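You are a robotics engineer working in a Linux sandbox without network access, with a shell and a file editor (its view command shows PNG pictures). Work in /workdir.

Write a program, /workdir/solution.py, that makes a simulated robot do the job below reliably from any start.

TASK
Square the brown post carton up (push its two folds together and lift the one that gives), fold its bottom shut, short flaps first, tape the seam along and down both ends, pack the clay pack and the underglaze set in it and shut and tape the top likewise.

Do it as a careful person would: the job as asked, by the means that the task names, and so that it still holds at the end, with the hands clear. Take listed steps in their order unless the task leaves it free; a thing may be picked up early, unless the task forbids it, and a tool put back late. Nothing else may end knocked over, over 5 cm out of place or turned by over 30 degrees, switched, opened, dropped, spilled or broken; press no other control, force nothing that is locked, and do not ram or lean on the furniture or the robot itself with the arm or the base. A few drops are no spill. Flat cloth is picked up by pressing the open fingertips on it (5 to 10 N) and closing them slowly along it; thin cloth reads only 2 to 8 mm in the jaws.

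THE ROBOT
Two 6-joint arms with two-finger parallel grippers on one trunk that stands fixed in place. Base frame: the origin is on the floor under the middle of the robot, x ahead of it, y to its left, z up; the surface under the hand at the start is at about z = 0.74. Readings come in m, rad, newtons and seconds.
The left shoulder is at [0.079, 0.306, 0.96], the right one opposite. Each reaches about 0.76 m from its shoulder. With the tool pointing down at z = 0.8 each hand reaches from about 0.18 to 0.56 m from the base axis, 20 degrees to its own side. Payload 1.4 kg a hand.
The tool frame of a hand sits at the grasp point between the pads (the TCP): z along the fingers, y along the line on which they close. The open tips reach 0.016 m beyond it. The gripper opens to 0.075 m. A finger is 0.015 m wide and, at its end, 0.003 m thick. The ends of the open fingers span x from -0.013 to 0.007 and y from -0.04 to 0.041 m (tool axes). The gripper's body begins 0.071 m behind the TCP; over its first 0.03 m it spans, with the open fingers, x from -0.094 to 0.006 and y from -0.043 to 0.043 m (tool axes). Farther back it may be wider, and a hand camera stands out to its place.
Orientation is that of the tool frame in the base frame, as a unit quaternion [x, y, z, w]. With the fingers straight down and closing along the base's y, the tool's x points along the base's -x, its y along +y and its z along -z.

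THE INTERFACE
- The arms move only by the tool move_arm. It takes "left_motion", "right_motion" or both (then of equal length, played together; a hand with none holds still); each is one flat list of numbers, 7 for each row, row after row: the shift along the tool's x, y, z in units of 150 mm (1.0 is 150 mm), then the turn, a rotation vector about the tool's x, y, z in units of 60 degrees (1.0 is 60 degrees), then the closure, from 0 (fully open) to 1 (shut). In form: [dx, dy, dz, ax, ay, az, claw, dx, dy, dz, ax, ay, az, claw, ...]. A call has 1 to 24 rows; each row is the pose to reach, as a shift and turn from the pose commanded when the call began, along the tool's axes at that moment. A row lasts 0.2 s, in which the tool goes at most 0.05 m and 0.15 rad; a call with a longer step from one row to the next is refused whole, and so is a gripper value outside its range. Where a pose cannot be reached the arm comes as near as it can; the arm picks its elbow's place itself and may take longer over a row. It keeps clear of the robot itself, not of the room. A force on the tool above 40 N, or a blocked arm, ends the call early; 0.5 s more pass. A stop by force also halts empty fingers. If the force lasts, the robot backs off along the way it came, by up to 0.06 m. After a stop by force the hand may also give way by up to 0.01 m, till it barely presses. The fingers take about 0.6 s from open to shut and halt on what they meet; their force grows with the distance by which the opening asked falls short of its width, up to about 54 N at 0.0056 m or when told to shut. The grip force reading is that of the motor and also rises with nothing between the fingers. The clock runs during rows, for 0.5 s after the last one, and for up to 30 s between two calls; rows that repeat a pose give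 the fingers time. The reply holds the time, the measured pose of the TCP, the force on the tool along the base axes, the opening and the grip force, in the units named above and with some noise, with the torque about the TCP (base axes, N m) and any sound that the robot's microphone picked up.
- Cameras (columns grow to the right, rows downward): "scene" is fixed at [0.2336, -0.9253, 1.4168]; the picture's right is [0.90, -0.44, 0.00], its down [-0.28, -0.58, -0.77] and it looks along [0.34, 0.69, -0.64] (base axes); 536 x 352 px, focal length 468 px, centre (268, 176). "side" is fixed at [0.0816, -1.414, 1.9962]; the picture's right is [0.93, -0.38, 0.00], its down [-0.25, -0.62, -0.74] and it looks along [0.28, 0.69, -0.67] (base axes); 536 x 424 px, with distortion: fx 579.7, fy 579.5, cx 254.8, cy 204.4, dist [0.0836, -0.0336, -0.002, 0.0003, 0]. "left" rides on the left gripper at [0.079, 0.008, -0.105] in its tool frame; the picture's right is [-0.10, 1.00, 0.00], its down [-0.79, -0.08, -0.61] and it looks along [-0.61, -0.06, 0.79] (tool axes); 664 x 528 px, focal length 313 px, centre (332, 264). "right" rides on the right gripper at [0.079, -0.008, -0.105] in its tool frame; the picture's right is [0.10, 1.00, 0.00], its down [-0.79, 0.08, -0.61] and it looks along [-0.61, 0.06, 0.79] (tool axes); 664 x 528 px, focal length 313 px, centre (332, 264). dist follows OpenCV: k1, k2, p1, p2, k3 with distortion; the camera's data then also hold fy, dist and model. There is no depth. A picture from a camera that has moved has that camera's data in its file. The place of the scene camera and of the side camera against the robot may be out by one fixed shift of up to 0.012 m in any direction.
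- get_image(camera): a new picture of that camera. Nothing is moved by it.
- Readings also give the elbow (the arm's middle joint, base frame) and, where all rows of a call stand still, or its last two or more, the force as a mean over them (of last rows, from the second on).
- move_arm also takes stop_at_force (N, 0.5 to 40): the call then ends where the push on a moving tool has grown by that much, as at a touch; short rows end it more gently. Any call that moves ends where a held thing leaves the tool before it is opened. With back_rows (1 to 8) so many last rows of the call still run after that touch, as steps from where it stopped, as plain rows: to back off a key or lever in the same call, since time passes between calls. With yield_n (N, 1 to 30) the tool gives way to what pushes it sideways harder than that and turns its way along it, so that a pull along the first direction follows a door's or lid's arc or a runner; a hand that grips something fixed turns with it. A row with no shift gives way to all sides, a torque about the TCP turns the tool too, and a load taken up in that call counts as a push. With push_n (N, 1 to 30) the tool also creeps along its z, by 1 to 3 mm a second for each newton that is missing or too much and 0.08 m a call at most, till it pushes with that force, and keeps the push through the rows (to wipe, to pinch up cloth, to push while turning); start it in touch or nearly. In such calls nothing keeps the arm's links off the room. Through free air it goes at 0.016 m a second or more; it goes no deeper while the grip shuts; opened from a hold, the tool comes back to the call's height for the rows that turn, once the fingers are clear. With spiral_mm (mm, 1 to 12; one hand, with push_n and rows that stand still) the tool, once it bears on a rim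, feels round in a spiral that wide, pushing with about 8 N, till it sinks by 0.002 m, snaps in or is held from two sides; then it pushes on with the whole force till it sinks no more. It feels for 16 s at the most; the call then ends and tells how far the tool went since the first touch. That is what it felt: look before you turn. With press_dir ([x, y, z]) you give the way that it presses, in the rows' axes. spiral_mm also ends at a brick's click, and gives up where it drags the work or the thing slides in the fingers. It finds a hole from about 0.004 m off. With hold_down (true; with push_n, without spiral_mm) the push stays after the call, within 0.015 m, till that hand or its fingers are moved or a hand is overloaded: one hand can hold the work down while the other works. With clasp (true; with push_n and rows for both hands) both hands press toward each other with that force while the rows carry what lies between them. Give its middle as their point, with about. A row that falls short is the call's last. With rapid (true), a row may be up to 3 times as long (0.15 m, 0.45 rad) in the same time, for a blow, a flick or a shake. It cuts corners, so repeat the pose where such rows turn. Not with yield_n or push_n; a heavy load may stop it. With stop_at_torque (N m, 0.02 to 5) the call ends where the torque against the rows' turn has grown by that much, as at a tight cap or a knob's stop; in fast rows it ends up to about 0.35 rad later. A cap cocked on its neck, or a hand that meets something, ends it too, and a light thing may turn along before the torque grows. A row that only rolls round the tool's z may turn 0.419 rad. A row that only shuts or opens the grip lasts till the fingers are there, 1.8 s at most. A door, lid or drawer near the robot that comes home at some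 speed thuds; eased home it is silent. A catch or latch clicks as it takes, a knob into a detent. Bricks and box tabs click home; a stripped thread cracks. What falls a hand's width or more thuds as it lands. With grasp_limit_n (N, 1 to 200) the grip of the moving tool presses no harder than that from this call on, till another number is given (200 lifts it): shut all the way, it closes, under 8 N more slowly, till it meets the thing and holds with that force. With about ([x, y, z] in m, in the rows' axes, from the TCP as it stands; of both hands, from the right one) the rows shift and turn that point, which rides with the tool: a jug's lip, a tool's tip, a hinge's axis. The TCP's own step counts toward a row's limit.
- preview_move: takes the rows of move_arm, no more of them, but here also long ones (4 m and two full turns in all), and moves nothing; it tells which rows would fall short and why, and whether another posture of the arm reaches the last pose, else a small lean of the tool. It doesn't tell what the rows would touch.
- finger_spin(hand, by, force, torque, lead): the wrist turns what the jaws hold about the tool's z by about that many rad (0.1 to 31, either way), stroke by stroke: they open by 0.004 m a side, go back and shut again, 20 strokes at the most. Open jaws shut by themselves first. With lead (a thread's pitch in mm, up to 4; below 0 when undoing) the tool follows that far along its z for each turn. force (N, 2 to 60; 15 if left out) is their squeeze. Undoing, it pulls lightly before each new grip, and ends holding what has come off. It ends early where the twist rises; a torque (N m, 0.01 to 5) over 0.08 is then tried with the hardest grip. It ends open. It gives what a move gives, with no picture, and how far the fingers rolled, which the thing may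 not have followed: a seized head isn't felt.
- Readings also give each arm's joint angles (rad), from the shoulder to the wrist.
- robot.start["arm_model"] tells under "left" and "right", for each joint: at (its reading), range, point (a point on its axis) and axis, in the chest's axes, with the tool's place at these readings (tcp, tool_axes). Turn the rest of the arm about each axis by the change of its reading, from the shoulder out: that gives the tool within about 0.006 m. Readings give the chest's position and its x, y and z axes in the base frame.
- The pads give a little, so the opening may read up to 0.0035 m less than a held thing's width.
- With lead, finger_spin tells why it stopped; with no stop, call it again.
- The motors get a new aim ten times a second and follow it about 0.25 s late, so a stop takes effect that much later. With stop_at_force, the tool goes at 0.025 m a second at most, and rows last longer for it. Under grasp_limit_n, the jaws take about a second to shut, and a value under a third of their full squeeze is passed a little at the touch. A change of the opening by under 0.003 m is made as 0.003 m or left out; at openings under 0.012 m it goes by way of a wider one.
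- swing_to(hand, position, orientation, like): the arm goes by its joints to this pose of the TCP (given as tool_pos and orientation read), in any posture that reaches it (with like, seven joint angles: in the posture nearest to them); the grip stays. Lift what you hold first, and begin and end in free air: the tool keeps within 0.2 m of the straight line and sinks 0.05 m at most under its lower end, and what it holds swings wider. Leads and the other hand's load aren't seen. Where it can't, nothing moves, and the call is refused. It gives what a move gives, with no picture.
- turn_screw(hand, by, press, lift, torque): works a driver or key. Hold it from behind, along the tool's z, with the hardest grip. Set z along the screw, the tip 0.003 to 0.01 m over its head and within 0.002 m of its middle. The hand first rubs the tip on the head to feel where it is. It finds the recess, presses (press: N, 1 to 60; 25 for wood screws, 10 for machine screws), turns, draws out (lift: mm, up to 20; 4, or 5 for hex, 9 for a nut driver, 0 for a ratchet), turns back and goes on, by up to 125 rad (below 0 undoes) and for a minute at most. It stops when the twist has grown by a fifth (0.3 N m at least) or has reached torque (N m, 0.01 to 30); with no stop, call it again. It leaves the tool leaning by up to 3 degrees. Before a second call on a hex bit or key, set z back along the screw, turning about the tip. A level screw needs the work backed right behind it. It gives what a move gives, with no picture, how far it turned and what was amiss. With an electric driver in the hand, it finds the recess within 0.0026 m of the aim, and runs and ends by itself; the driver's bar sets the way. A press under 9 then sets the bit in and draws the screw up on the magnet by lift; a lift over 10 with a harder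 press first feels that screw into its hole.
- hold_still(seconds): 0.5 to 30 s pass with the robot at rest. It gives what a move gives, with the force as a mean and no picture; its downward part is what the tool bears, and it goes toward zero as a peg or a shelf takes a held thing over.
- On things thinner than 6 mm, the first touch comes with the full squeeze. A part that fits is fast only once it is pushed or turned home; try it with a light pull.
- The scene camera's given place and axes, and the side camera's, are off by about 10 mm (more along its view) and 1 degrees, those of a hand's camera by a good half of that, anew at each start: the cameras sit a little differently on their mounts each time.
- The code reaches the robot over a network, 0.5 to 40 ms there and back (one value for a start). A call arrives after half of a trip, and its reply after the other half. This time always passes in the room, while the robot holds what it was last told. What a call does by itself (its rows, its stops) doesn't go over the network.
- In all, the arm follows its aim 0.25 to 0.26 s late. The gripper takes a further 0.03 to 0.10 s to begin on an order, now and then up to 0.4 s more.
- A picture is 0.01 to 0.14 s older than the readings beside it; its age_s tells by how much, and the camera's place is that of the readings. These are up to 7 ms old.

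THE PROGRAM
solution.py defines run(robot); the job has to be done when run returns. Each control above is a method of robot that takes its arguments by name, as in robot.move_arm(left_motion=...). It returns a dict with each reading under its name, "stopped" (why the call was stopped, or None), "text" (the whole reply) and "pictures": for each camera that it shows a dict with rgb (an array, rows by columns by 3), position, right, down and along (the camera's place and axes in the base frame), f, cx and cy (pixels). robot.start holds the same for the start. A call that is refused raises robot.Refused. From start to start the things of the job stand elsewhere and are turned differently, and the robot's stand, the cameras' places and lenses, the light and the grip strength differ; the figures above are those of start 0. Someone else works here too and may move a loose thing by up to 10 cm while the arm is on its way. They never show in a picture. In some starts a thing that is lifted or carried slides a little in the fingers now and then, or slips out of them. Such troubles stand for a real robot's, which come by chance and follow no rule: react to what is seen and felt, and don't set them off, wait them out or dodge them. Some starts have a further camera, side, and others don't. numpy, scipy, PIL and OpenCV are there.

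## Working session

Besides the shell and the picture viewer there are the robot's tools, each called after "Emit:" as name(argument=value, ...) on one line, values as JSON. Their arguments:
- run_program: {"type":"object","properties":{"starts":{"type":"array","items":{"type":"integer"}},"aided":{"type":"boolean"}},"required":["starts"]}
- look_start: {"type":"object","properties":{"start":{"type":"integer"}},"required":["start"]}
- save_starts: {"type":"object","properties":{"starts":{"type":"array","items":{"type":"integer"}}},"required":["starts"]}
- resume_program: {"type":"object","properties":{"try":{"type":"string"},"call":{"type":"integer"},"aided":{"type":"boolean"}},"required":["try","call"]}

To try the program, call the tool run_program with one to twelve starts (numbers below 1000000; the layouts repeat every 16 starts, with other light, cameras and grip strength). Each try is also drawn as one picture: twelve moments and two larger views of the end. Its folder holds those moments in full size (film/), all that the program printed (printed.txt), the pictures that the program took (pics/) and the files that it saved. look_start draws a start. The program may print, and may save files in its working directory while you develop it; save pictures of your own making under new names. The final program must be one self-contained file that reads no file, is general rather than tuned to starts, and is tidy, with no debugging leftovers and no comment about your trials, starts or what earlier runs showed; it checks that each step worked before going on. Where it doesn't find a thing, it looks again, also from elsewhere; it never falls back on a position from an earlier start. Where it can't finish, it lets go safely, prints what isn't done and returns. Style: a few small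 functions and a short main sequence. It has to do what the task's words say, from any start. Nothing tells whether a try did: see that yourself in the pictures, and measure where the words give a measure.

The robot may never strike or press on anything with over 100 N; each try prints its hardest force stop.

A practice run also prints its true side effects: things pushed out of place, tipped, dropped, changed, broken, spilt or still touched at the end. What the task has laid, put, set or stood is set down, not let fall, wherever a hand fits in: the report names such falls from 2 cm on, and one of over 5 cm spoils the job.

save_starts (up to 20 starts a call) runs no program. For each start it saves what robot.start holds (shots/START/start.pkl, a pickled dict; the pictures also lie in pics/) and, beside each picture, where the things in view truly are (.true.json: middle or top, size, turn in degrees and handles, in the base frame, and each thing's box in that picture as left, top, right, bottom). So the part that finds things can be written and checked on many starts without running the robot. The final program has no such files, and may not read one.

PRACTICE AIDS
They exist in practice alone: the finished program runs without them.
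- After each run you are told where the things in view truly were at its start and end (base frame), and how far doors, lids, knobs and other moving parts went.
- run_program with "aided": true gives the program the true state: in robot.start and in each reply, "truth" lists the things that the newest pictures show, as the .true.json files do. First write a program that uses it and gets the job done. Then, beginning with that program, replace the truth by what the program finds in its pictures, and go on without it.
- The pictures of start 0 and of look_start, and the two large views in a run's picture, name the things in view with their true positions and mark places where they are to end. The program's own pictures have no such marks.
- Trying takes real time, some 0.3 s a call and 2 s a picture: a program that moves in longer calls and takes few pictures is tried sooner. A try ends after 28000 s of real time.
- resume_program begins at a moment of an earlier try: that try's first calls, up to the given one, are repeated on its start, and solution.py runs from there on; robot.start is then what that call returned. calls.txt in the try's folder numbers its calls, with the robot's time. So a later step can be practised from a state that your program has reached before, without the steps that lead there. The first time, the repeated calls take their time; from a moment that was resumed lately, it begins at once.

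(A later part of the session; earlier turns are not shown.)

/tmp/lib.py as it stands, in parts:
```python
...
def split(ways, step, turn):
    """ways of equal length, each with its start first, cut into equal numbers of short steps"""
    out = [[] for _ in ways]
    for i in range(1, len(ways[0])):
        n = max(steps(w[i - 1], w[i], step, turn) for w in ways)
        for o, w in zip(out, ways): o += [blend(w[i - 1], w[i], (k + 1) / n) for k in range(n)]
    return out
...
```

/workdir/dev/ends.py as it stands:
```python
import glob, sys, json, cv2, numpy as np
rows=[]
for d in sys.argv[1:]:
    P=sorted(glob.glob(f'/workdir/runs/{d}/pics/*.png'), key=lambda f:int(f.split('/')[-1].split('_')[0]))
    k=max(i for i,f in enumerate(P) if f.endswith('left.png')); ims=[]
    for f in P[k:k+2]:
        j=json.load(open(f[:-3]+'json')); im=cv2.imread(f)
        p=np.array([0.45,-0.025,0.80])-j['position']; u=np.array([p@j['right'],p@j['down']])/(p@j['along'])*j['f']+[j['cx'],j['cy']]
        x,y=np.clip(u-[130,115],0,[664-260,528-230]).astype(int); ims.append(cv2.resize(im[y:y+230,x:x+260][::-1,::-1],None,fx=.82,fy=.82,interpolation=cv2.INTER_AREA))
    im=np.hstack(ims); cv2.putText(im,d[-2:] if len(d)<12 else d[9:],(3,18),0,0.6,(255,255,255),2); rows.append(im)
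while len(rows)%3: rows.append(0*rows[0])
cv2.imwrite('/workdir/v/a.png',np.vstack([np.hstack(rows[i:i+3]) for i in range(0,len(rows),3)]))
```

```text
truly, at the end (base frame, m): brown post carton middle [0.529, -0.012, 0.792], turned -90.0 degrees; clay pack middle [0.49, 0.001, 0.764], turned -89.0 degrees; brown post carton inside top [0.453, -0.012, 0.748], turned -90.0 degrees; underglaze set middle [0.422, 0.0, 0.765], turned -90.0 degrees; brown post carton left top flap middle [0.453, 0.062, 0.839], turned to 90.0 degrees (shut 90.0, open 0.0); brown post carton right top flap middle [0.453, -0.086, 0.839], turned to 90.0 degrees (shut 90.0, open 0.0); brown post carton back top flap middle [0.414, -0.013, 0.843], turned to 90.3 degrees (shut 90.0, open 0.0); brown post carton left wall middle [0.452, 0.1, 0.792], turned to 89.6 degrees (shut 90.0, open 0.0); brown post carton right wall middle [0.453, -0.124, 0.792], turned to 89.6 degrees (shut 90.0, open 0.0); brown post carton back wall middle [0.376, -0.013, 0.792], turned to 90.4 degrees (shut 90.0, open 0.0); brown post carton front top flap middle [0.491, -0.012, 0.843], turned to 90.3 degrees (shut 90.0, open 0.0); brown post carton left bottom flap middle [0.453, 0.062, 0.745], turned to 89.7 degrees (shut 90.0, open 0.0); brown post carton back bottom flap middle [0.414, -0.013, 0.742], turned to 90.0 degrees (shut 90.0, open 0.0); brown post carton front bottom flap middle [0.491, -0.012, 0.742], turned to 90.0 degrees (shut 90.0, open 0.0)
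truly, parts that move: brown post carton left bottom flap turns from 90 (shut) to 0 (open) degrees: 0 at the start, -0.5 to 144.7 on the way, 89.7 at the end; brown post carton front bottom flap turns from 90 (shut) to 0 (open) degrees: 0 at the start, -0.1 to 90.3 on the way, 90 at the end; brown post carton back bottom flap turns from 90 (shut) to 0 (open) degrees: 0 at the start, -10.4 to 90.3 on the way, 90 at the end; brown post carton left wall turns from 90 (shut) to 0 (open) degrees: 2 at the start, 2 to 133.8 on the way, 89.6 at the end; brown post carton back wall turns from 90 (shut) to 0 (open) degrees: 178 at the start, 46.2 to 178 on the way, 90.4 at the end; brown post carton left top flap turns from 90 (shut) to 0 (open) degrees: 0 at the start, 0 to 136.4 on the way, 90 at the end; brown post carton front top flap turns from 90 (shut) to 0 (open) degrees: 0 at the start, -2.5 to 90.3 on the way, 90.3 at the end; brown post carton back top flap turns from 90 (shut) to 0 (open) degrees: 0 at the start, -9.6 to 90.3 on the way, 90.3 at the end
The carton is packed, shut and taped.

start 87: the program ran to its end; ended at 1166 s after 712 calls; force stops 0; side effects: none; picture: runs/104_start87/film.png
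truly, at the start (base frame, m): brown post carton middle [0.432, -0.096, 0.742], turned -58.0 degrees; clay pack middle [0.42, 0.115, 0.757], turned 57.0 degrees; brown post carton inside top [0.394, -0.119, 0.818], turned -58.0 degrees; underglaze set middle [0.615, 0.062, 0.758], turned 113.0 degrees; brown post carton front bottom flap middle [0.356, -0.142, 0.742], turned to 0.0 degrees (shut 90.0, open 0.0); brown post carton left bottom flap middle [0.341, -0.11, 0.748], turned to 0.0 degrees (shut 90.0, open 0.0); brown post carton left wall middle [0.414, -0.066, 0.748], turned to 2.0 degrees (shut 90.0, open 0.0); brown post carton back bottom flap middle [0.435, -0.27, 0.751], turned to 0.0 degrees (shut 90.0, open 0.0); brown post carton back wall middle [0.511, -0.223, 0.751], turned to 178.0 degrees (shut 90.0, open 0.0); brown post carton left top flap middle [0.486, -0.021, 0.748], turned to 0.0 degrees (shut 90.0, open 0.0); brown post carton front top flap middle [0.508, -0.049, 0.742], turned to 0.0 degrees (shut 90.0, open 0.0); brown post carton back top flap middle [0.586, -0.177, 0.751], turned to 0.0 degrees (shut 90.0, open 0.0); red tape gun middle [0.508, -0.523, 0.769], turned 10.0 degrees
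truly, at the end (base frame, m): brown post carton middle [0.527, -0.016, 0.792], turned -93.0 degrees; clay pack middle [0.489, -0.001, 0.763], turned -93.0 degrees; brown post carton inside top [0.45, -0.012, 0.748], turned -93.0 degrees; underglaze set middle [0.423, 0.003, 0.765], turned -94.0 degrees; brown post carton right top flap middle [0.446, -0.086, 0.839], turned to 90.0 degrees (shut 90.0, open 0.0); brown post carton left top flap middle [0.455, 0.061, 0.839], turned to 90.0 degrees (shut 90.0, open 0.0); brown post carton back top flap middle [0.412, -0.01, 0.843], turned to 90.3 degrees (shut 90.0, open 0.0); brown post carton right wall middle [0.444, -0.124, 0.792], turned to 89.5 degrees (shut 90.0, open 0.0); brown post carton left wall middle [0.456, 0.1, 0.792], turned to 89.5 degrees (shut 90.0, open 0.0); brown post carton front top flap middle [0.489, -0.014, 0.843], turned to 90.3 degrees (shut 90.0, open 0.0); brown post carton back wall middle [0.374, -0.008, 0.792], turned to 90.5 degrees (shut 90.0, open 0.0); brown post carton left bottom flap middle [0.455, 0.061, 0.745], turned to 89.7 degrees (shut 90.0, open 0.0); brown post carton back bottom flap middle [0.412, -0.01, 0.742], turned to 90.0 degrees (shut 90.0, open 0.0); brown post carton front bottom flap middle [0.489, -0.014, 0.742], turned to 90.0 degrees (shut 90.0, open 0.0)
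truly, parts that move: brown post carton front bottom flap turns from 90 (shut) to 0 (open) degrees: 0 at the start, -0.8 to 90.3 on the way, 90 at the end; brown post carton left bottom flap turns from 90 (shut) to 0 (open) degrees: 0 at the start, 0 to 143.6 on the way, 89.7 at the end; brown post carton left wall turns from 90 (shut) to 0 (open) degrees: 2 at the start, 2 to 133.5 on the way, 89.5 at the end; brown post carton back bottom flap turns from 90 (shut) to 0 (open) degrees: 0 at the start, -10.9 to 90.3 on the way, 90 at the end; brown post carton back wall turns from 90 (shut) to 0 (open) degrees: 178 at the start, 46.5 to 178 on the way, 90.5 at the end; brown post carton left top flap turns from 90 (shut) to 0 (open) degrees: 0 at the start, 0 to 136.4 on the way, 90 at the end; brown post carton front top flap turns from 90 (shut) to 0 (open) degrees: 0 at the start, -2.5 to 90.3 on the way, 90.3 at the end; brown post carton back top flap turns from 90 (shut) to 0 (open) degrees: 0 at the start, -10.6 to 90.3 on the way, 90.3 at the end
The carton is packed, shut and taped.

start 88: the program ran to its end; ended at 1382 s after 811 calls; force stops 0; side effects: none; picture: runs/104_start88/film.png
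truly, at the start (base frame, m): clay pack middle [0.524, 0.088, 0.757], turned -119.0 degrees; brown post carton inside top [0.439, -0.174, 0.818], turned -101.0 degrees; underglaze set middle [0.494, -0.014, 0.758], turned 177.0 degrees; brown post carton back bottom flap middle [0.367, -0.313, 0.751], turned to 0.0 degrees (shut 90.0, open 0.0); brown post carton right bottom flap middle [0.364, -0.348, 0.744], turned to -0.0 degrees (shut 90.0, open 0.0); brown post carton front bottom flap middle [0.396, -0.166, 0.742], turned to 0.0 degrees (shut 90.0, open 0.0); brown post carton left bottom flap middle [0.406, -0.132, 0.748], turned to 0.0 degrees (shut 90.0, open 0.0); brown post carton back wall middle [0.454, -0.33, 0.751], turned to 178.0 degrees (shut 90.0, open 0.0); brown post carton right wall middle [0.447, -0.365, 0.744], turned to 2.0 degrees (shut 90.0, open 0.0); brown post carton left wall middle [0.489, -0.149, 0.748], turned to 2.0 degrees (shut 90.0, open 0.0); brown post carton back top flap middle [0.541, -0.347, 0.751], turned to 0.0 degrees (shut 90.0, open 0.0); brown post carton right top flap middle [0.53, -0.381, 0.744], turned to -0.0 degrees (shut 90.0, open 0.0); brown post carton front top flap middle [0.57, -0.2, 0.742], turned to 0.0 degrees (shut 90.0, open 0.0); brown post carton left top flap middle [0.573, -0.165, 0.748], turned to 0.0 degrees (shut 90.0, open 0.0)
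truly, at the end (base frame, m): brown post carton middle [0.526, -0.016, 0.792], turned -91.0 degrees; clay pack middle [0.487, -0.002, 0.763], turned -90.0 degrees; brown post carton inside top [0.449, -0.014, 0.748], turned -91.0 degrees; underglaze set middle [0.419, 0.0, 0.765], turned -91.0 degrees; brown post carton right top flap middle [0.447, -0.089, 0.839], turned to 90.0 degrees (shut 90.0, open 0.0); brown post carton back top flap middle [0.41, -0.016, 0.843], turned to 90.3 degrees (shut 90.0, open 0.0); brown post carton left top flap middle [0.451, 0.058, 0.839], turned to 90.0 degrees (shut 90.0, open 0.0); brown post carton right wall middle [0.447, -0.128, 0.792], turned to 89.0 degrees (shut 90.0, open 0.0); brown post carton front top flap middle [0.488, -0.015, 0.843], turned to 90.3 degrees (shut 90.0, open 0.0); brown post carton back wall middle [0.372, -0.015, 0.792], turned to 91.0 degrees (shut 90.0, open 0.0); brown post carton left wall middle [0.451, 0.096, 0.792], turned to 89.0 degrees (shut 90.0, open 0.0); brown post carton right bottom flap middle [0.447, -0.089, 0.745], turned to 89.7 degrees (shut 90.0, open 0.0); brown post carton left bottom flap middle [0.451, 0.058, 0.745], turned to 89.7 degrees (shut 90.0, open 0.0); brown post carton back bottom flap middle [0.41, -0.016, 0.742], turned to 90.0 degrees (shut 90.0, open 0.0); brown post carton front bottom flap middle [0.488, -0.015, 0.742], turned to 90.0 degrees (shut 90.0, open 0.0)
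truly, parts that move: brown post carton back bottom flap turns from 90 (shut) to 0 (open) degrees: 0 at the start, -9.8 to 90.3 on the way, 90 at the end; brown post carton right bottom flap turns from 90 (shut) to 0 (open) degrees: -0 at the start, -0 to 144.3 on the way, 89.7 at the end; brown post carton front bottom flap turns from 90 (shut) to 0 (open) degrees: 0 at the start, -0.1 to 90.3 on the way, 90 at the end; brown post carton left bottom flap turns from 90 (shut) to 0 (open) degrees: 0 at the start, -0.2 to 143.9 on the way, 89.7 at the end; brown post carton back wall turns from 90 (shut) to 0 (open) degrees: 178 at the start, 45.8 to 178 on the way, 91 at the end; brown post carton right wall turns from 90 (shut) to 0 (open) degrees: 2 at the start, 2 to 134.2 on the way, 89 at the end; brown post carton left wall turns from 90 (shut) to 0 (open) degrees: 2 at the start, 2 to 134.2 on the way, 89 at the end; brown post carton back top flap turns from 90 (shut) to 0 (open) degrees: 0 at the start, -8.5 to 90.3 on the way, 90.3 at the end
taping: stopped in row 11 (right hand): the held thing left the tool; the commanded pose is now the measured one
standing the carton up: a hand could not get there
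The carton is packed, shut and taped.

start 89: the program ran to its end; ended at 2822 s after 1136 calls; force stops 0; side effects: none; picture: runs/104_start89/film.png
truly, at the start (base frame, m): brown post carton middle [0.483, -0.185, 0.742], turned -93.0 degrees; clay pack middle [0.453, 0.053, 0.757], turned -46.0 degrees; brown post carton inside top [0.439, -0.183, 0.818], turned -93.0 degrees; underglaze set middle [0.576, 0.015, 0.758], turned 119.0 degrees; brown post carton back bottom flap middle [0.387, -0.33, 0.751], turned to 0.0 degrees (shut 90.0, open 0.0); brown post carton front bottom flap middle [0.395, -0.181, 0.742], turned to 0.0 degrees (shut 90.0, open 0.0); brown post carton right bottom flap middle [0.39, -0.366, 0.744], turned to -0.0 degrees (shut 90.0, open 0.0); brown post carton left bottom flap middle [0.4, -0.146, 0.748], turned to 0.0 degrees (shut 90.0, open 0.0); brown post carton back wall middle [0.476, -0.335, 0.751], turned to 178.0 degrees (shut 90.0, open 0.0); brown post carton right wall middle [0.474, -0.37, 0.744], turned to 2.0 degrees (shut 90.0, open 0.0); brown post carton left wall middle [0.485, -0.15, 0.748], turned to 2.0 degrees (shut 90.0, open 0.0); brown post carton back top flap middle [0.565, -0.339, 0.751], turned to 0.0 degrees (shut 90.0, open 0.0); brown post carton right top flap middle [0.559, -0.374, 0.744], turned to -0.0 degrees (shut 90.0, open 0.0); brown post carton front top flap middle [0.572, -0.189, 0.742], turned to 0.0 degrees (shut 90.0, open 0.0); brown post carton left top flap middle [0.57, -0.154, 0.748], turned to 0.0 degrees (shut 90.0, open 0.0); red tape gun middle [0.561, -0.531, 0.769], turned 12.0 degrees
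truly, at the end (base frame, m): clay pack middle [0.405, 0.255, 0.757], turned -90.0 degrees; brown post carton inside top [0.452, -0.012, 0.911], turned 89.0 degrees; underglaze set middle [0.502, 0.255, 0.758], turned 90.0 degrees; brown post carton left bottom flap middle [0.449, -0.088, 0.913], turned to 90.0 degrees (shut 90.0, open 0.0); brown post carton right bottom flap middle [0.454, 0.059, 0.913], turned to 90.0 degrees (shut 90.0, open 0.0); brown post carton right wall middle [0.452, 0.097, 0.866], turned to 91.8 degrees (shut 90.0, open 0.0); brown post carton left wall middle [0.45, -0.127, 0.866], turned to 91.8 degrees (shut 90.0, open 0.0); brown post carton back bottom flap middle [0.413, -0.017, 0.917], turned to 90.3 degrees (shut 90.0, open 0.0); brown post carton back wall middle [0.375, -0.016, 0.866], turned to 88.2 degrees (shut 90.0, open 0.0); brown post carton right top flap middle [0.453, 0.097, 0.782], turned to -0.0 degrees (shut 90.0, open 0.0); brown post carton left top flap middle [0.45, -0.127, 0.782], turned to 0.0 degrees (shut 90.0, open 0.0); brown post carton front bottom flap middle [0.49, -0.013, 0.917], turned to 90.3 degrees (shut 90.0, open 0.0); brown post carton back top flap middle [0.375, -0.016, 0.778], turned to 1.1 degrees (shut 90.0, open 0.0); red tape gun middle [0.586, -0.386, 0.789], turned 126.0 degrees
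truly, parts that move: brown post carton back bottom flap turns from 90 (shut) to 0 (open) degrees: 0 at the start, -9.2 to 90.3 on the way, 90.3 at the end; brown post carton front bottom flap turns from 90 (shut) to 0 (open) degrees: 0 at the start, -0.1 to 90.3 on the way, 90.3 at the end; brown post carton right bottom flap turns from 90 (shut) to 0 (open) degrees: -0 at the start, -0 to 146.5 on the way, 90 at the end; brown post carton left bottom flap turns from 90 (shut) to 0 (open) degrees: 0 at the start, -0.1 to 143.3 on the way, 90 at the end; brown post carton back wall turns from 90 (shut) to 0 (open) degrees: 178 at the start, 45.2 to 178 on the way, 88.2 at the end; brown post carton right wall turns from 90 (shut) to 0 (open) degrees: 2 at the start, 2 to 134.8 on the way, 91.8 at the end; brown post carton left wall turns from 90 (shut) to 0 (open) degrees: 2 at the start, 2 to 134.8 on the way, 91.8 at the end; brown post carton back top flap turns from 90 (shut) to 0 (open) degrees: 0 at the start, -0.3 to 6.3 on the way, 1.1 at the end
s place: the fingers did not get round the tape gun
laying the tape gun in its place: the fingers did not get round the tape gun
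laying the tape gun in its place: the fingers did not get round the tape gun
laying the tape gun in its place: the fingers did not get round the tape gun
taping: laying the tape gun in its place did not work
laying the tape gun in its place: the fingers did not get round the tape gun
laying the tape gun in its place: the fingers did not get round the tape gun
laying the tape gun in its place: the fingers did not get round the tape gun
laying the tape gun in its place: the fingers did not get round the tape gun
laying the tape gun in its place: the fingers did not get round the tape gun
laying the tape gun in its place: the fingers did not get round the tape gun
laying the tape gun in its place: the fingers did not get round the tape gun
laying the tape gun in its place: the fingers did not get round the tape gun
taping: laying the tape gun in its place did not work
laying the tape gun in its place: the fingers did not get round the tape gun
laying the tape gun in its place: the fingers did not get round the tape gun
laying the tape gun in its place: the fingers did not get round the tape gun
laying the tape gun in its place: the fingers did not get round the tape gun
laying the tape gun in its place: the fingers did not get round the tape gun
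laying the tape gun in its place: the fingers did not get round the tape gun
laying the tape gun in its place: the fingers did not get round the tape gun
laying the tape gun in its place: the fingers did not get round the tape gun
taping: laying the tape gun in its place did not work
laying the tape gun in its place: the fingers did not get round the tape gun
laying the tape gun in its place: the fingers did not get round the tape gun
laying the tape gun in its place: the fingers did not get round the tape gun
laying the tape gun in its place: the fingers did not get round the tape gun
laying the tape gun in its place: the fingers did not get round the tape gun
laying the tape gun in its place: the fingers did not get round the tape gun
laying the tape gun in its place: the fingers did not get round the tape gun
laying the tape gun in its place: the fingers did not get round the tape gun
taping: laying the tape gun in its place did not work
Stopped: taping did not work. Not done: taping its bottom, turning it over, packing it, folding its top shut, taping its top, putting the tape gun back.

start 91: the program ran to its end; ended at 1197 s after 696 calls; force stops 0; side effects: none; picture: runs/104_start91/film.png
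truly, at the start (base frame, m): clay pack middle [0.418, -0.023, 0.757], turned -97.0 degrees; brown post carton inside top [0.473, -0.243, 0.818], turned -94.0 degrees; underglaze set middle [0.531, 0.0, 0.758], turned -34.0 degrees; brown post carton front bottom flap middle [0.429, -0.241, 0.742], turned to 0.0 degrees (shut 90.0, open 0.0); brown post carton left bottom flap middle [0.435, -0.206, 0.748], turned to 0.0 degrees (shut 90.0, open 0.0); brown post carton back bottom flap middle [0.419, -0.39, 0.751], turned to 0.0 degrees (shut 90.0, open 0.0); brown post carton right bottom flap middle [0.421, -0.426, 0.744], turned to -0.0 degrees (shut 90.0, open 0.0); brown post carton left wall middle [0.52, -0.211, 0.748], turned to 2.0 degrees (shut 90.0, open 0.0); brown post carton back wall middle [0.508, -0.396, 0.751], turned to 178.0 degrees (shut 90.0, open 0.0); brown post carton right wall middle [0.506, -0.431, 0.744], turned to 2.0 degrees (shut 90.0, open 0.0); brown post carton left top flap middle [0.604, -0.216, 0.748], turned to 0.0 degrees (shut 90.0, open 0.0); brown post carton front top flap middle [0.606, -0.252, 0.742], turned to 0.0 degrees (shut 90.0, open 0.0); brown post carton back top flap middle [0.597, -0.401, 0.751], turned to 0.0 degrees (shut 90.0, open 0.0); brown post carton right top flap middle [0.591, -0.436, 0.744], turned to -0.0 degrees (shut 90.0, open 0.0)
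truly, at the end (base frame, m): brown post carton middle [0.53, -0.053, 0.792], turned -91.0 degrees; clay pack middle [0.492, -0.04, 0.764], turned 91.0 degrees; brown post carton inside top [0.454, -0.052, 0.748], turned -91.0 degrees; underglaze set middle [0.425, -0.042, 0.765], turned 88.0 degrees; brown post carton right top flap middle [0.452, -0.126, 0.839], turned to 90.0 degrees (shut 90.0, open 0.0); brown post carton back top flap middle [0.415, -0.053, 0.843], turned to 90.3 degrees (shut 90.0, open 0.0); brown post carton front top flap middle [0.492, -0.053, 0.843], turned to 90.3 degrees (shut 90.0, open 0.0); brown post carton back wall middle [0.377, -0.052, 0.792], turned to 90.4 degrees (shut 90.0, open 0.0); brown post carton left top flap middle [0.455, 0.021, 0.839], turned to 90.0 degrees (shut 90.0, open 0.0); brown post carton right wall middle [0.452, -0.165, 0.792], turned to 89.6 degrees (shut 90.0, open 0.0); brown post carton left wall middle [0.455, 0.059, 0.792], turned to 89.6 degrees (shut 90.0, open 0.0); brown post carton right bottom flap middle [0.452, -0.126, 0.745], turned to 89.7 degrees (shut 90.0, open 0.0); brown post carton back bottom flap middle [0.415, -0.053, 0.742], turned to 90.0 degrees (shut 90.0, open 0.0); brown post carton left bottom flap middle [0.455, 0.021, 0.745], turned to 89.7 degrees (shut 90.0, open 0.0); brown post carton front bottom flap middle [0.492, -0.053, 0.742], turned to 90.0 degrees (shut 90.0, open 0.0)
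truly, parts that move: brown post carton front bottom flap turns from 90 (shut) to 0 (open) degrees: 0 at the start, -0.1 to 90.3 on the way, 90 at the end; brown post carton left bottom flap turns from 90 (shut) to 0 (open) degrees: 0 at the start, -0.2 to 139 on the way, 89.7 at the end; brown post carton back bottom flap turns from 90 (shut) to 0 (open) degrees: 0 at the start, -10.4 to 90.3 on the way, 90 at the end; brown post carton right bottom flap turns from 90 (shut) to 0 (open) degrees: -0 at the start, -0 to 145.6 on the way, 89.7 at the end; brown post carton left wall turns from 90 (shut) to 0 (open) degrees: 2 at the start, 2 to 134.9 on the way, 89.6 at the end; brown post carton back wall turns from 90 (shut) to 0 (open) degrees: 178 at the start, 45.1 to 178 on the way, 90.4 at the end; brown post carton right wall turns from 90 (shut) to 0 (open) degrees: 2 at the start, 2 to 134.9 on the way, 89.6 at the end; brown post carton left top flap turns from 90 (shut) to 0 (open) degrees: 0 at the start, 0 to 136.4 on the way, 90 at the end
The carton is packed, shut and taped.

start 93: the program ran to its end; ended at 1222 s after 745 calls; force stops 0; side effects: none; picture: runs/104_start93/film.png
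truly, at the start (base frame, m): brown post carton middle [0.395, -0.012, 0.742], turned -85.0 degrees; clay pack middle [0.42, 0.187, 0.757], turned 137.0 degrees; brown post carton inside top [0.351, -0.016, 0.818], turned -85.0 degrees; underglaze set middle [0.554, 0.132, 0.758], turned -10.0 degrees; brown post carton back bottom flap middle [0.32, -0.169, 0.751], turned to 0.0 degrees (shut 90.0, open 0.0); brown post carton front bottom flap middle [0.307, -0.02, 0.742], turned to 0.0 degrees (shut 90.0, open 0.0); brown post carton back wall middle [0.409, -0.161, 0.751], turned to 178.0 degrees (shut 90.0, open 0.0); brown post carton left bottom flap middle [0.308, 0.016, 0.748], turned to 0.0 degrees (shut 90.0, open 0.0); brown post carton right bottom flap middle [0.328, -0.204, 0.744], turned to -0.0 degrees (shut 90.0, open 0.0); brown post carton left wall middle [0.392, 0.023, 0.748], turned to 2.0 degrees (shut 90.0, open 0.0); brown post carton right wall middle [0.412, -0.196, 0.744], turned to 2.0 degrees (shut 90.0, open 0.0); brown post carton back top flap middle [0.497, -0.153, 0.751], turned to 0.0 degrees (shut 90.0, open 0.0); brown post carton front top flap middle [0.484, -0.004, 0.742], turned to 0.0 degrees (shut 90.0, open 0.0); brown post carton left top flap middle [0.477, 0.031, 0.748], turned to 0.0 degrees (shut 90.0, open 0.0); brown post carton right top flap middle [0.497, -0.188, 0.744], turned to -0.0 degrees (shut 90.0, open 0.0)
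truly, at the end (base frame, m): brown post carton middle [0.524, -0.014, 0.792], turned -90.0 degrees; clay pack middle [0.485, -0.002, 0.764], turned -91.0 degrees; brown post carton inside top [0.447, -0.015, 0.748], turned -90.0 degrees; underglaze set middle [0.418, -0.003, 0.765], turned 89.0 degrees; brown post carton right top flap middle [0.447, -0.088, 0.839], turned to 90.0 degrees (shut 90.0, open 0.0); brown post carton left top flap middle [0.447, 0.059, 0.839], turned to 90.0 degrees (shut 90.0, open 0.0); brown post carton back top flap middle [0.409, -0.015, 0.843], turned to 90.3 degrees (shut 90.0, open 0.0); brown post carton left wall middle [0.447, 0.097, 0.792], turned to 89.9 degrees (shut 90.0, open 0.0); brown post carton right wall middle [0.447, -0.127, 0.792], turned to 89.9 degrees (shut 90.0, open 0.0); brown post carton front top flap middle [0.486, -0.015, 0.843], turned to 90.3 degrees (shut 90.0, open 0.0); brown post carton back wall middle [0.37, -0.015, 0.792], turned to 90.1 degrees (shut 90.0, open 0.0); brown post carton left bottom flap middle [0.447, 0.059, 0.745], turned to 89.7 degrees (shut 90.0, open 0.0); brown post carton back bottom flap middle [0.409, -0.015, 0.742], turned to 90.0 degrees (shut 90.0, open 0.0); brown post carton front bottom flap middle [0.486, -0.015, 0.742], turned to 90.0 degrees (shut 90.0, open 0.0)
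truly, parts that move: brown post carton back bottom flap turns from 90 (shut) to 0 (open) degrees: 0 at the start, -10.3 to 90.3 on the way, 90 at the end; brown post carton front bottom flap turns from 90 (shut) to 0 (open) degrees: 0 at the start, -0.1 to 90.3 on the way, 90 at the end; brown post carton back wall turns from 90 (shut) to 0 (open) degrees: 178 at the start, 46.4 to 178 on the way, 90.1 at the end; brown post carton left bottom flap turns from 90 (shut) to 0 (open) degrees: 0 at the start, -0.2 to 143.6 on the way, 89.7 at the end; brown post carton right bottom flap turns from 90 (shut) to 0 (open) degrees: -0 at the start, -0 to 143.8 on the way, 89.7 at the end; brown post carton left wall turns from 90 (shut) to 0 (open) degrees: 2 at the start, 2 to 133.6 on the way, 89.9 at the end; brown post carton right wall turns from 90 (shut) to 0 (open) degrees: 2 at the start, 2 to 133.6 on the way, 89.9 at the end; brown post carton back top flap turns from 90 (shut) to 0 (open) degrees: 0 at the start, -10 to 90.3 on the way, 90.3 at the end
The carton is packed, shut and taped.

start 97: the program ran to its end; ended at 1271 s after 781 calls; force stops 0; side effects: none; picture: runs/104_start97/film.png
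truly, at the start (base frame, m): brown post carton middle [0.477, -0.072, 0.742], turned -81.0 degrees; clay pack middle [0.678, 0.081, 0.757], turned 160.0 degrees; brown post carton inside top [0.433, -0.078, 0.818], turned -81.0 degrees; underglaze set middle [0.514, 0.229, 0.758], turned -112.0 degrees; brown post carton back bottom flap middle [0.411, -0.233, 0.751], turned to 0.0 degrees (shut 90.0, open 0.0); brown post carton back wall middle [0.499, -0.22, 0.751], turned to 178.0 degrees (shut 90.0, open 0.0); brown post carton front bottom flap middle [0.389, -0.085, 0.742], turned to 0.0 degrees (shut 90.0, open 0.0); brown post carton left bottom flap middle [0.388, -0.05, 0.748], turned to 0.0 degrees (shut 90.0, open 0.0); brown post carton left wall middle [0.472, -0.037, 0.748], turned to 2.0 degrees (shut 90.0, open 0.0); brown post carton back top flap middle [0.587, -0.207, 0.751], turned to 0.0 degrees (shut 90.0, open 0.0); brown post carton front top flap middle [0.565, -0.059, 0.742], turned to 0.0 degrees (shut 90.0, open 0.0); brown post carton left top flap middle [0.556, -0.025, 0.748], turned to 0.0 degrees (shut 90.0, open 0.0); red tape gun middle [0.557, -0.564, 0.769], turned 15.0 degrees
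truly, at the end (base frame, m): brown post carton middle [0.521, -0.012, 0.792], turned -90.0 degrees; clay pack middle [0.483, 0.0, 0.764], turned -91.0 degrees; brown post carton inside top [0.444, -0.012, 0.748], turned -90.0 degrees; underglaze set middle [0.416, 0.003, 0.765], turned -91.0 degrees; brown post carton right top flap middle [0.444, -0.086, 0.839], turned to 90.0 degrees (shut 90.0, open 0.0); brown post carton left top flap middle [0.445, 0.061, 0.839], turned to 90.0 degrees (shut 90.0, open 0.0); brown post carton back top flap middle [0.406, -0.013, 0.843], turned to 90.3 degrees (shut 90.0, open 0.0); brown post carton right wall middle [0.444, -0.124, 0.792], turned to 89.7 degrees (shut 90.0, open 0.0); brown post carton left wall middle [0.444, 0.099, 0.792], turned to 89.7 degrees (shut 90.0, open 0.0); brown post carton front top flap middle [0.483, -0.012, 0.843], turned to 90.3 degrees (shut 90.0, open 0.0); brown post carton back wall middle [0.368, -0.013, 0.792], turned to 90.3 degrees (shut 90.0, open 0.0); brown post carton left bottom flap middle [0.445, 0.061, 0.745], turned to 89.7 degrees (shut 90.0, open 0.0); brown post carton back bottom flap middle [0.406, -0.013, 0.742], turned to 90.0 degrees (shut 90.0, open 0.0); brown post carton front bottom flap middle [0.483, -0.012, 0.742], turned to 90.0 degrees (shut 90.0, open 0.0)
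truly, parts that move: brown post carton back bottom flap turns from 90 (shut) to 0 (open) degrees: 0 at the start, -10.5 to 90.3 on the way, 90 at the end; brown post carton back wall turns from 90 (shut) to 0 (open) degrees: 178 at the start, 46.4 to 178 on the way, 90.3 at the end; brown post carton front bottom flap turns from 90 (shut) to 0 (open) degrees: 0 at the start, -0.1 to 90.3 on the way, 90 at the end; brown post carton left bottom flap turns from 90 (shut) to 0 (open) degrees: 0 at the start, -0.1 to 143 on the way, 89.7 at the end; brown post carton left wall turns from 90 (shut) to 0 (open) degrees: 2 at the start, 2 to 133.6 on the way, 89.7 at the end; brown post carton back top flap turns from 90 (shut) to 0 (open) degrees: 0 at the start, -8.9 to 90.3 on the way, 90.3 at the end; brown post carton front top flap turns from 90 (shut) to 0 (open) degrees: 0 at the start, -2.3 to 90.3 on the way, 90.3 at the end; brown post carton left top flap turns from 90 (shut) to 0 (open) degrees: 0 at the start, 0 to 136.3 on the way, 90 at the end
The carton is packed, shut and taped.
```

```bash
cd /workdir; cmp solution.py dev/final_1150.py && echo same; ls runs | grep '^104_'; python3 dev/ends.py $(cd runs; ls -d 104_*); ls -la v/a.png
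```

```text
same
104_start80
104_start82
104_start83
104_start84
104_start85
104_start86
104_start87
104_start88
104_start89
104_start91
104_start93
104_start97
-rw-r--r-- 1 agent agent 1560574 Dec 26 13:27 v/a.png
```

```bash
cd /workdir; for d in runs/104_*; do echo "=== $d"; cat $d/printed.txt | head -40 | cut -c1-220; done
```

```text
=== runs/104_start80
The carton is packed, shut and taped.
=== runs/104_start82
taping: stopped in row 1 (right hand): the held thing left the tool; the commanded pose is now the measured one
taping: the tape tore too early
taping: stopped in row 1 (right hand): the held thing left the tool; the commanded pose is now the measured one
The carton is packed, shut and taped.
=== runs/104_start83
taping: stopped (right hand): the held thing left the tool; the commanded pose is now the measured one
taping: the tape gun was not found
taping: the tape gun was not found
taping: the tape gun was not found
taping: the tape gun was not found
taping: the tape gun was not found
Stopped: taping did not work. Not done: taping its bottom, turning it over, packing it, folding its top shut, taping its top, putting the tape gun back.
=== runs/104_start84
taping: something is in the way of the tape gun
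taping: stopped in row 10 (right hand): the held thing left the tool; the commanded pose is now the measured one
laying the tape gun in its place: stopped in row 3 (right hand): the held thing left the tool; the commanded pose is now the measured one
The carton is packed, shut and taped.
=== runs/104_start85
taping: the tape tore too early
taping: stopped in row 23 (right hand): the held thing left the tool; the commanded pose is now the measured one
laying the tape gun in its place: the tape gun is not in the fingers
laying the tape gun in its place: the tape gun is no longer where it was
taping: stopped in row 11 (right hand): the held thing left the tool; the commanded pose is now the measured one
The carton is packed, shut and taped.
=== runs/104_start86
The carton is packed, shut and taped.
=== runs/104_start87
The carton is packed, shut and taped.
=== runs/104_start88
taping: stopped in row 11 (right hand): the held thing left the tool; the commanded pose is now the measured one
standing the carton up: a hand could not get there
The carton is packed, shut and taped.
=== runs/104_start89
taping: stopped in row 23 (right hand): the held thing left the tool; the commanded pose is now the measured one
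laying the tape gun in its place: the tape gun is no longer where it was
laying the tape gun in its place: the fingers did not get round the tape gun
laying the tape gun in its place: the fingers did not get round the tape gun
laying the tape gun in its place: the fingers did not get round the tape gun
laying the tape gun in its place: the fingers did not get round the tape gun
laying the tape gun in its place: the fingers did not get round the tape gun
laying the tape gun in its place: the fingers did not get round the tape gun
laying the tape gun in its place: the fingers did not get round the tape gun
taping: laying the tape gun in its place did not work
laying the tape gun in its place: the fingers did not get round the tape gun
laying the tape gun in its place: the fingers did not get round the tape gun
laying the tape gun in its place: the fingers did not get round the tape gun
laying the tape gun in its place: the fingers did not get round the tape gun
laying the tape gun in its place: the fingers did not get round the tape gun
laying the tape gun in its place: the fingers did not get round the tape gun
laying the tape gun in its place: the fingers did not get round the tape gun
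laying the tape gun in its place: the fingers did not get round the tape gun
taping: laying the tape gun in its place did not work
laying the tape gun in its place: the fingers did not get round the tape gun
laying the tape gun in its place: the fingers did not get round the tape gun
laying the tape gun in its place: the fingers did not get round the tape gun
laying the tape gun in its place: the fingers did not get round the tape gun
laying the tape gun in its place: the fingers did not get round the tape gun
laying the tape gun in its place: the fingers did not get round the tape gun
laying the tape gun in its place: the fingers did not get round the tape gun
laying the tape gun in its place: the fingers did not get round the tape gun
taping: laying the tape gun in its place did not work
laying the tape gun in its place: the fingers did not get round the tape gun
laying the tape gun in its place: the fingers did not get round the tape gun
laying the tape gun in its place: the fingers did not get round the tape gun
laying the tape gun in its place: the fingers did not get round the tape gun
laying the tape gun in its place: the fingers did not get round the tape gun
laying the tape gun in its place: the fingers did not get round the tape gun
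laying the tape gun in its place: the fingers did not get round the tape gun
laying the tape gun in its place: the fingers did not get round the tape gun
taping: laying the tape gun in its place did not work
laying the tape gun in its place: the fingers did not get round the tape gun
laying the tape gun in its place: the fingers did not get round the tape gun
laying the tape gun in its place: the fingers did not get round the tape gun
=== runs/104_start91
The carton is packed, shut and taped.
=== runs/104_start93
The carton is packed, shut and taped.
=== runs/104_start97
The carton is packed, shut and taped.
```

View /workdir/v/a.png

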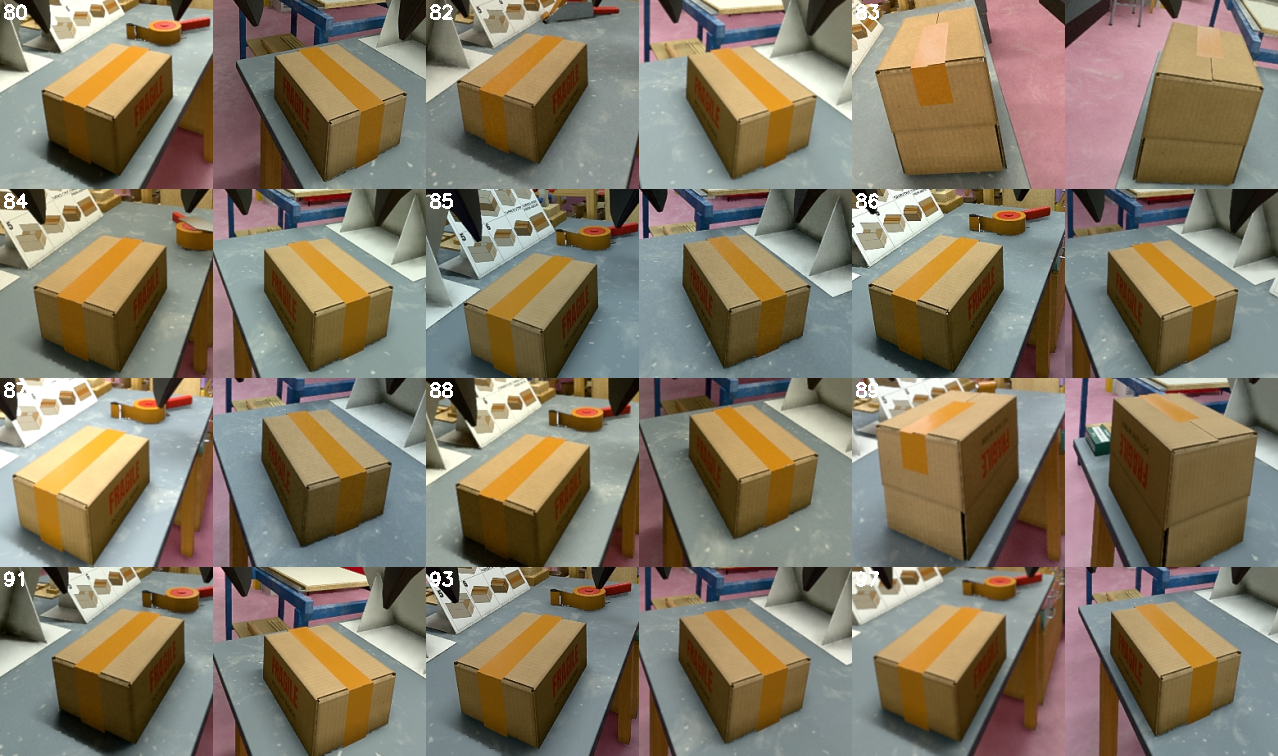

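```bash
cd /workdir; cat dev/ends.py; ls runs/104_start80; ls runs/104_start80/film; ls runs/104_start80/pics | wc -l; tail -3 runs/104_start89/printed.txt
```

```text
import glob, sys, json, cv2, numpy as np
rows=[]
for d in sys.argv[1:]:
    P=sorted(glob.glob(f'/workdir/runs/{d}/pics/*.png'), key=lambda f:int(f.split('/')[-1].split('_')[0]))
    k=max(i for i,f in enumerate(P) if f.endswith('left.png')); ims=[]
    for f in P[k:k+2]:
        j=json.load(open(f[:-3]+'json')); im=cv2.imread(f)
        p=np.array([0.45,-0.025,0.80])-j['position']; u=np.array([p@j['right'],p@j['down']])/(p@j['along'])*j['f']+[j['cx'],j['cy']]
        x,y=np.clip(u-[130,115],0,[664-260,528-230]).astype(int); ims.append(cv2.resize(im[y:y+230,x:x+260][::-1,::-1],None,fx=.82,fy=.82,interpolation=cv2.INTER_AREA))
    im=np.hstack(ims); cv2.putText(im,d[-2:] if len(d)<12 else d[9:],(3,18),0,0.6,(255,255,255),2); rows.append(im)
while len(rows)%3: rows.append(0*rows[0])
cv2.imwrite('/workdir/v/a.png',np.vstack([np.hstack(rows[i:i+3]) for i in range(0,len(rows),3)]))
calls.txt
film
film.png
pics
printed.txt
solution.py
00_0s.png
01_38s.png
02_104s.png
03_153s.png
04_220s.png
05_322s.png
06_497s.png
07_684s.png
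08_886s.png
09_1052s.png
10_1239s.png
11_1409s.png
212
laying the tape gun in its place: the fingers did not get round the tape gun
taping: laying the tape gun in its place did not work
Stopped: taping did not work. Not done: taping its bottom, turning it over, packing it, folding its top shut, taping its top, putting the tape gun back.
```

View /workdir/runs/104_start82/film.png

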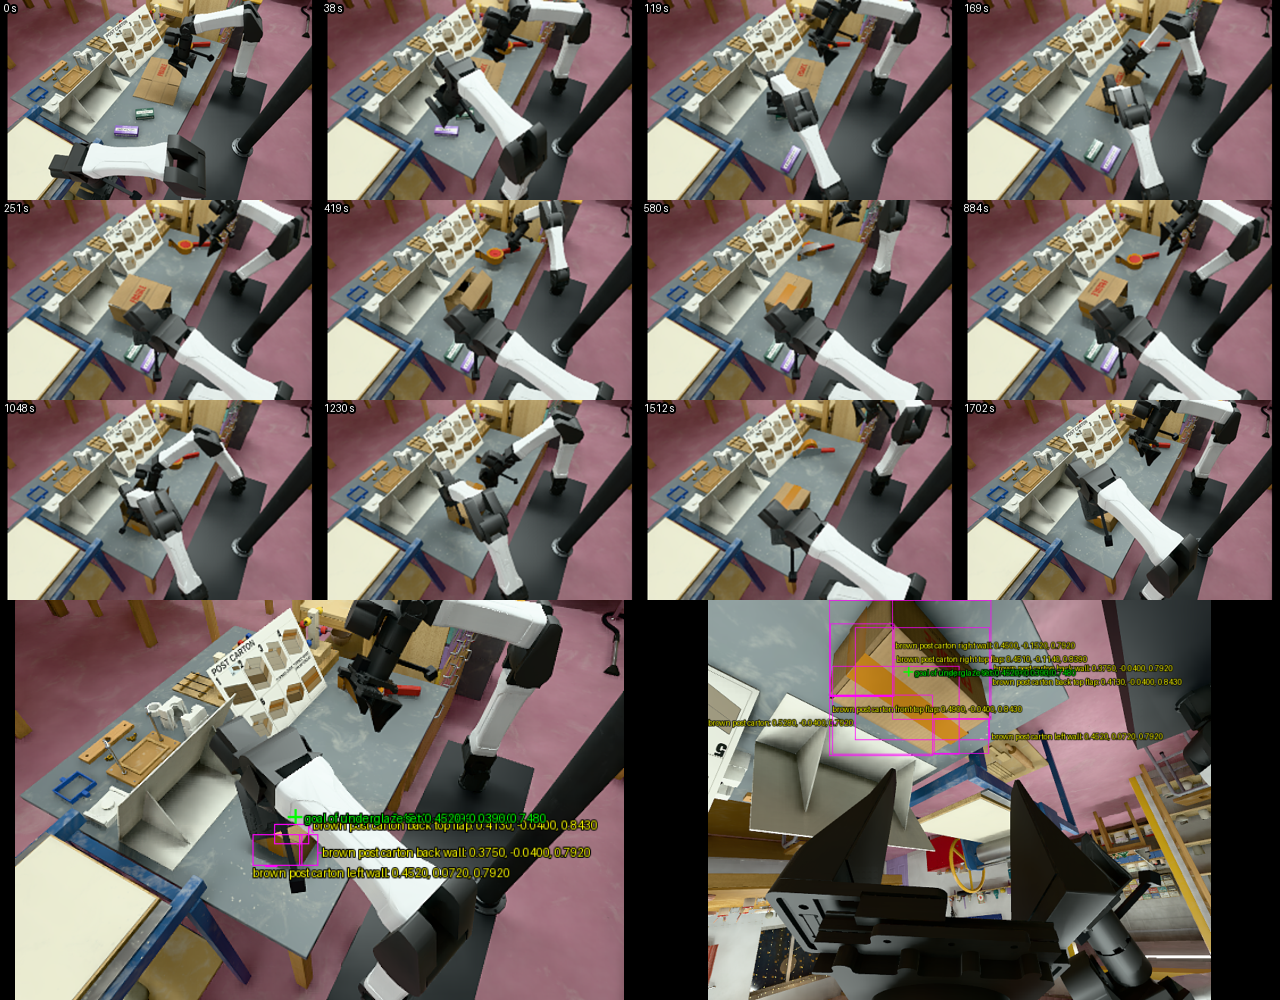

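View /workdir/runs/104_start84/film.png

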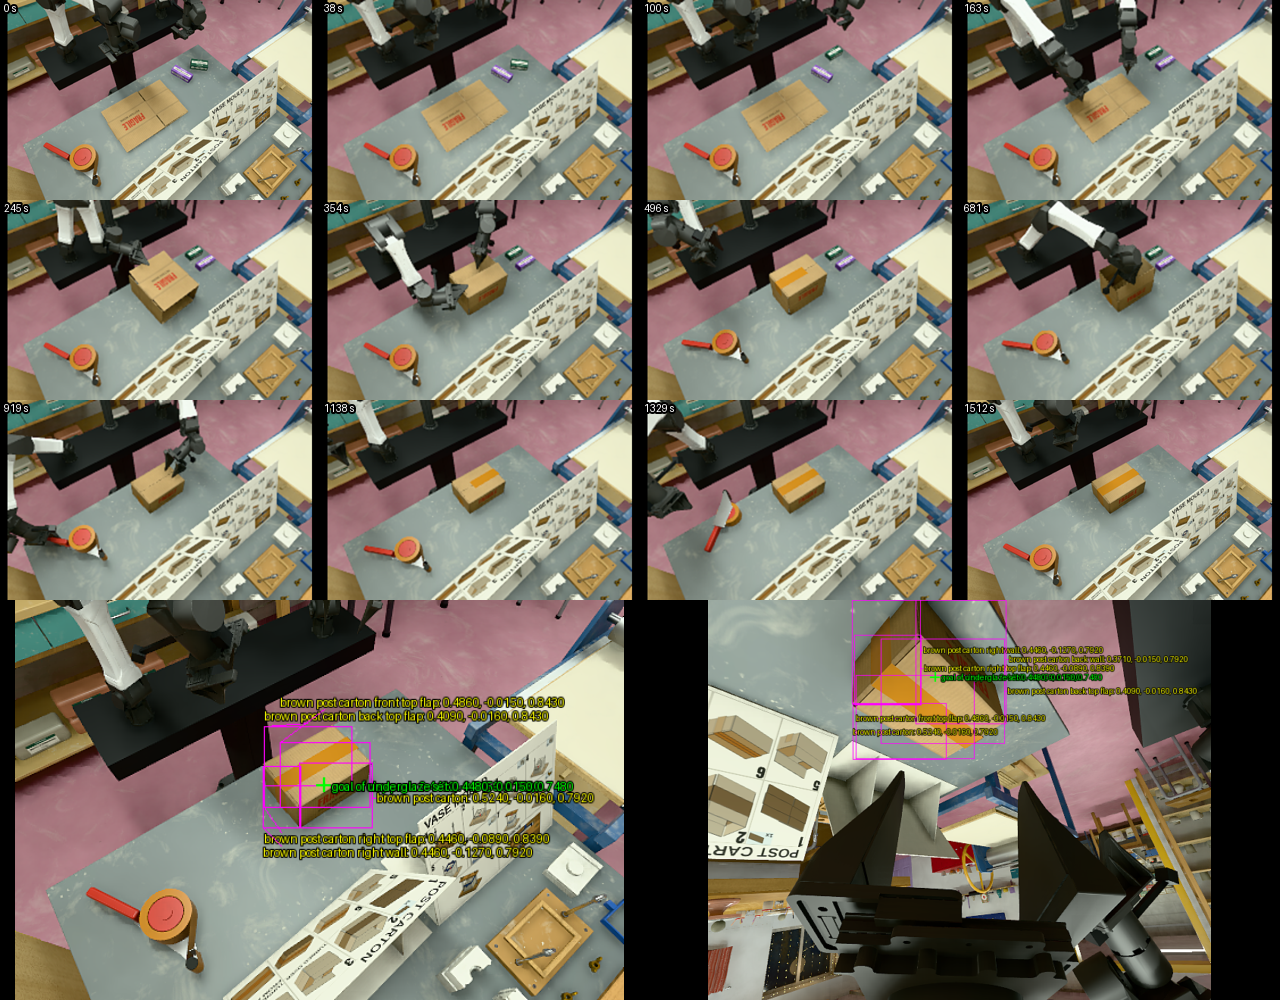

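```bash
cd /workdir; ls runs/104_start82/film; ls runs/104_start82/pics/*.png | sort -V | tail -12; tail -30 runs/104_start82/calls.txt | cut -c1-160
python3 - <<'E'
import glob, cv2, numpy as np
d='/workdir/runs/104_start82'
F=sorted(glob.glob(d+'/film/*.png'))
P=sorted(glob.glob(d+'/pics/*.png'), key=lambda f:int(f.split('/')[-1].split('_')[0]))
ims=[cv2.imread(f) for f in [F[0],F[-1]]+P[-4:]]
names=[f.split('/')[-1] for f in [F[0],F[-1]]+P[-4:]]
out=[]
for im,n in zip(ims,names):
    im=cv2.resize(im,(600,440)); cv2.putText(im,n,(3,18),0,0.6,(255,255,255),2); out.append(im)
cv2.imwrite('/workdir/v/b.png',np.vstack([np.hstack(out[i:i+2]) for i in range(0,6,2)]))
E
```

```text
00_0s.png
01_38s.png
02_119s.png
03_169s.png
04_251s.png
05_419s.png
06_580s.png
07_884s.png
08_1048s.png
09_1230s.png
10_1512s.png
11_1702s.png
runs/104_start82/pics/932_right.png
runs/104_start82/pics/936_right.png
runs/104_start82/pics/941_right.png
runs/104_start82/pics/960_right.png
runs/104_start82/pics/962_right.png
runs/104_start82/pics/964_right.png
runs/104_start82/pics/969_right.png
runs/104_start82/pics/992_right.png
runs/104_start82/pics/994_right.png
runs/104_start82/pics/996_right.png
runs/104_start82/pics/1001_right.png
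runs/104_start82/pics/1024_right.png
936 1641.1 s move_arm
937 1641.1 s get_image
938 1660.4 s move_arm
939 1666.1 s move_arm
940 1666.8 s move_arm
941 1668.2 s move_arm
942 1668.2 s get_image
943 1669.5 s move_arm
944 1670.2 s move_arm
945 1671.0 s move_arm
946 1671.7 s move_arm
947 1672.8 s move_arm
948 1673.6 s move_arm
949 1674.3 s move_arm
950 1675.1 s move_arm
951 1677.2 s move_arm
952 1678.4 s move_arm
953 1679.1 s move_arm
954 1681.5 s move_arm
955 1682.2 s move_arm
956 1683.2 s move_arm
957 1684.0 s move_arm
958 1685.6 s move_arm
959 1686.3 s move_arm
960 1688.5 s move_arm
961 1690.4 s move_arm
962 1692.4 s move_arm
963 1696.6 s move_arm
964 1696.7 s get_image
965 1702.1 s move_arm
```

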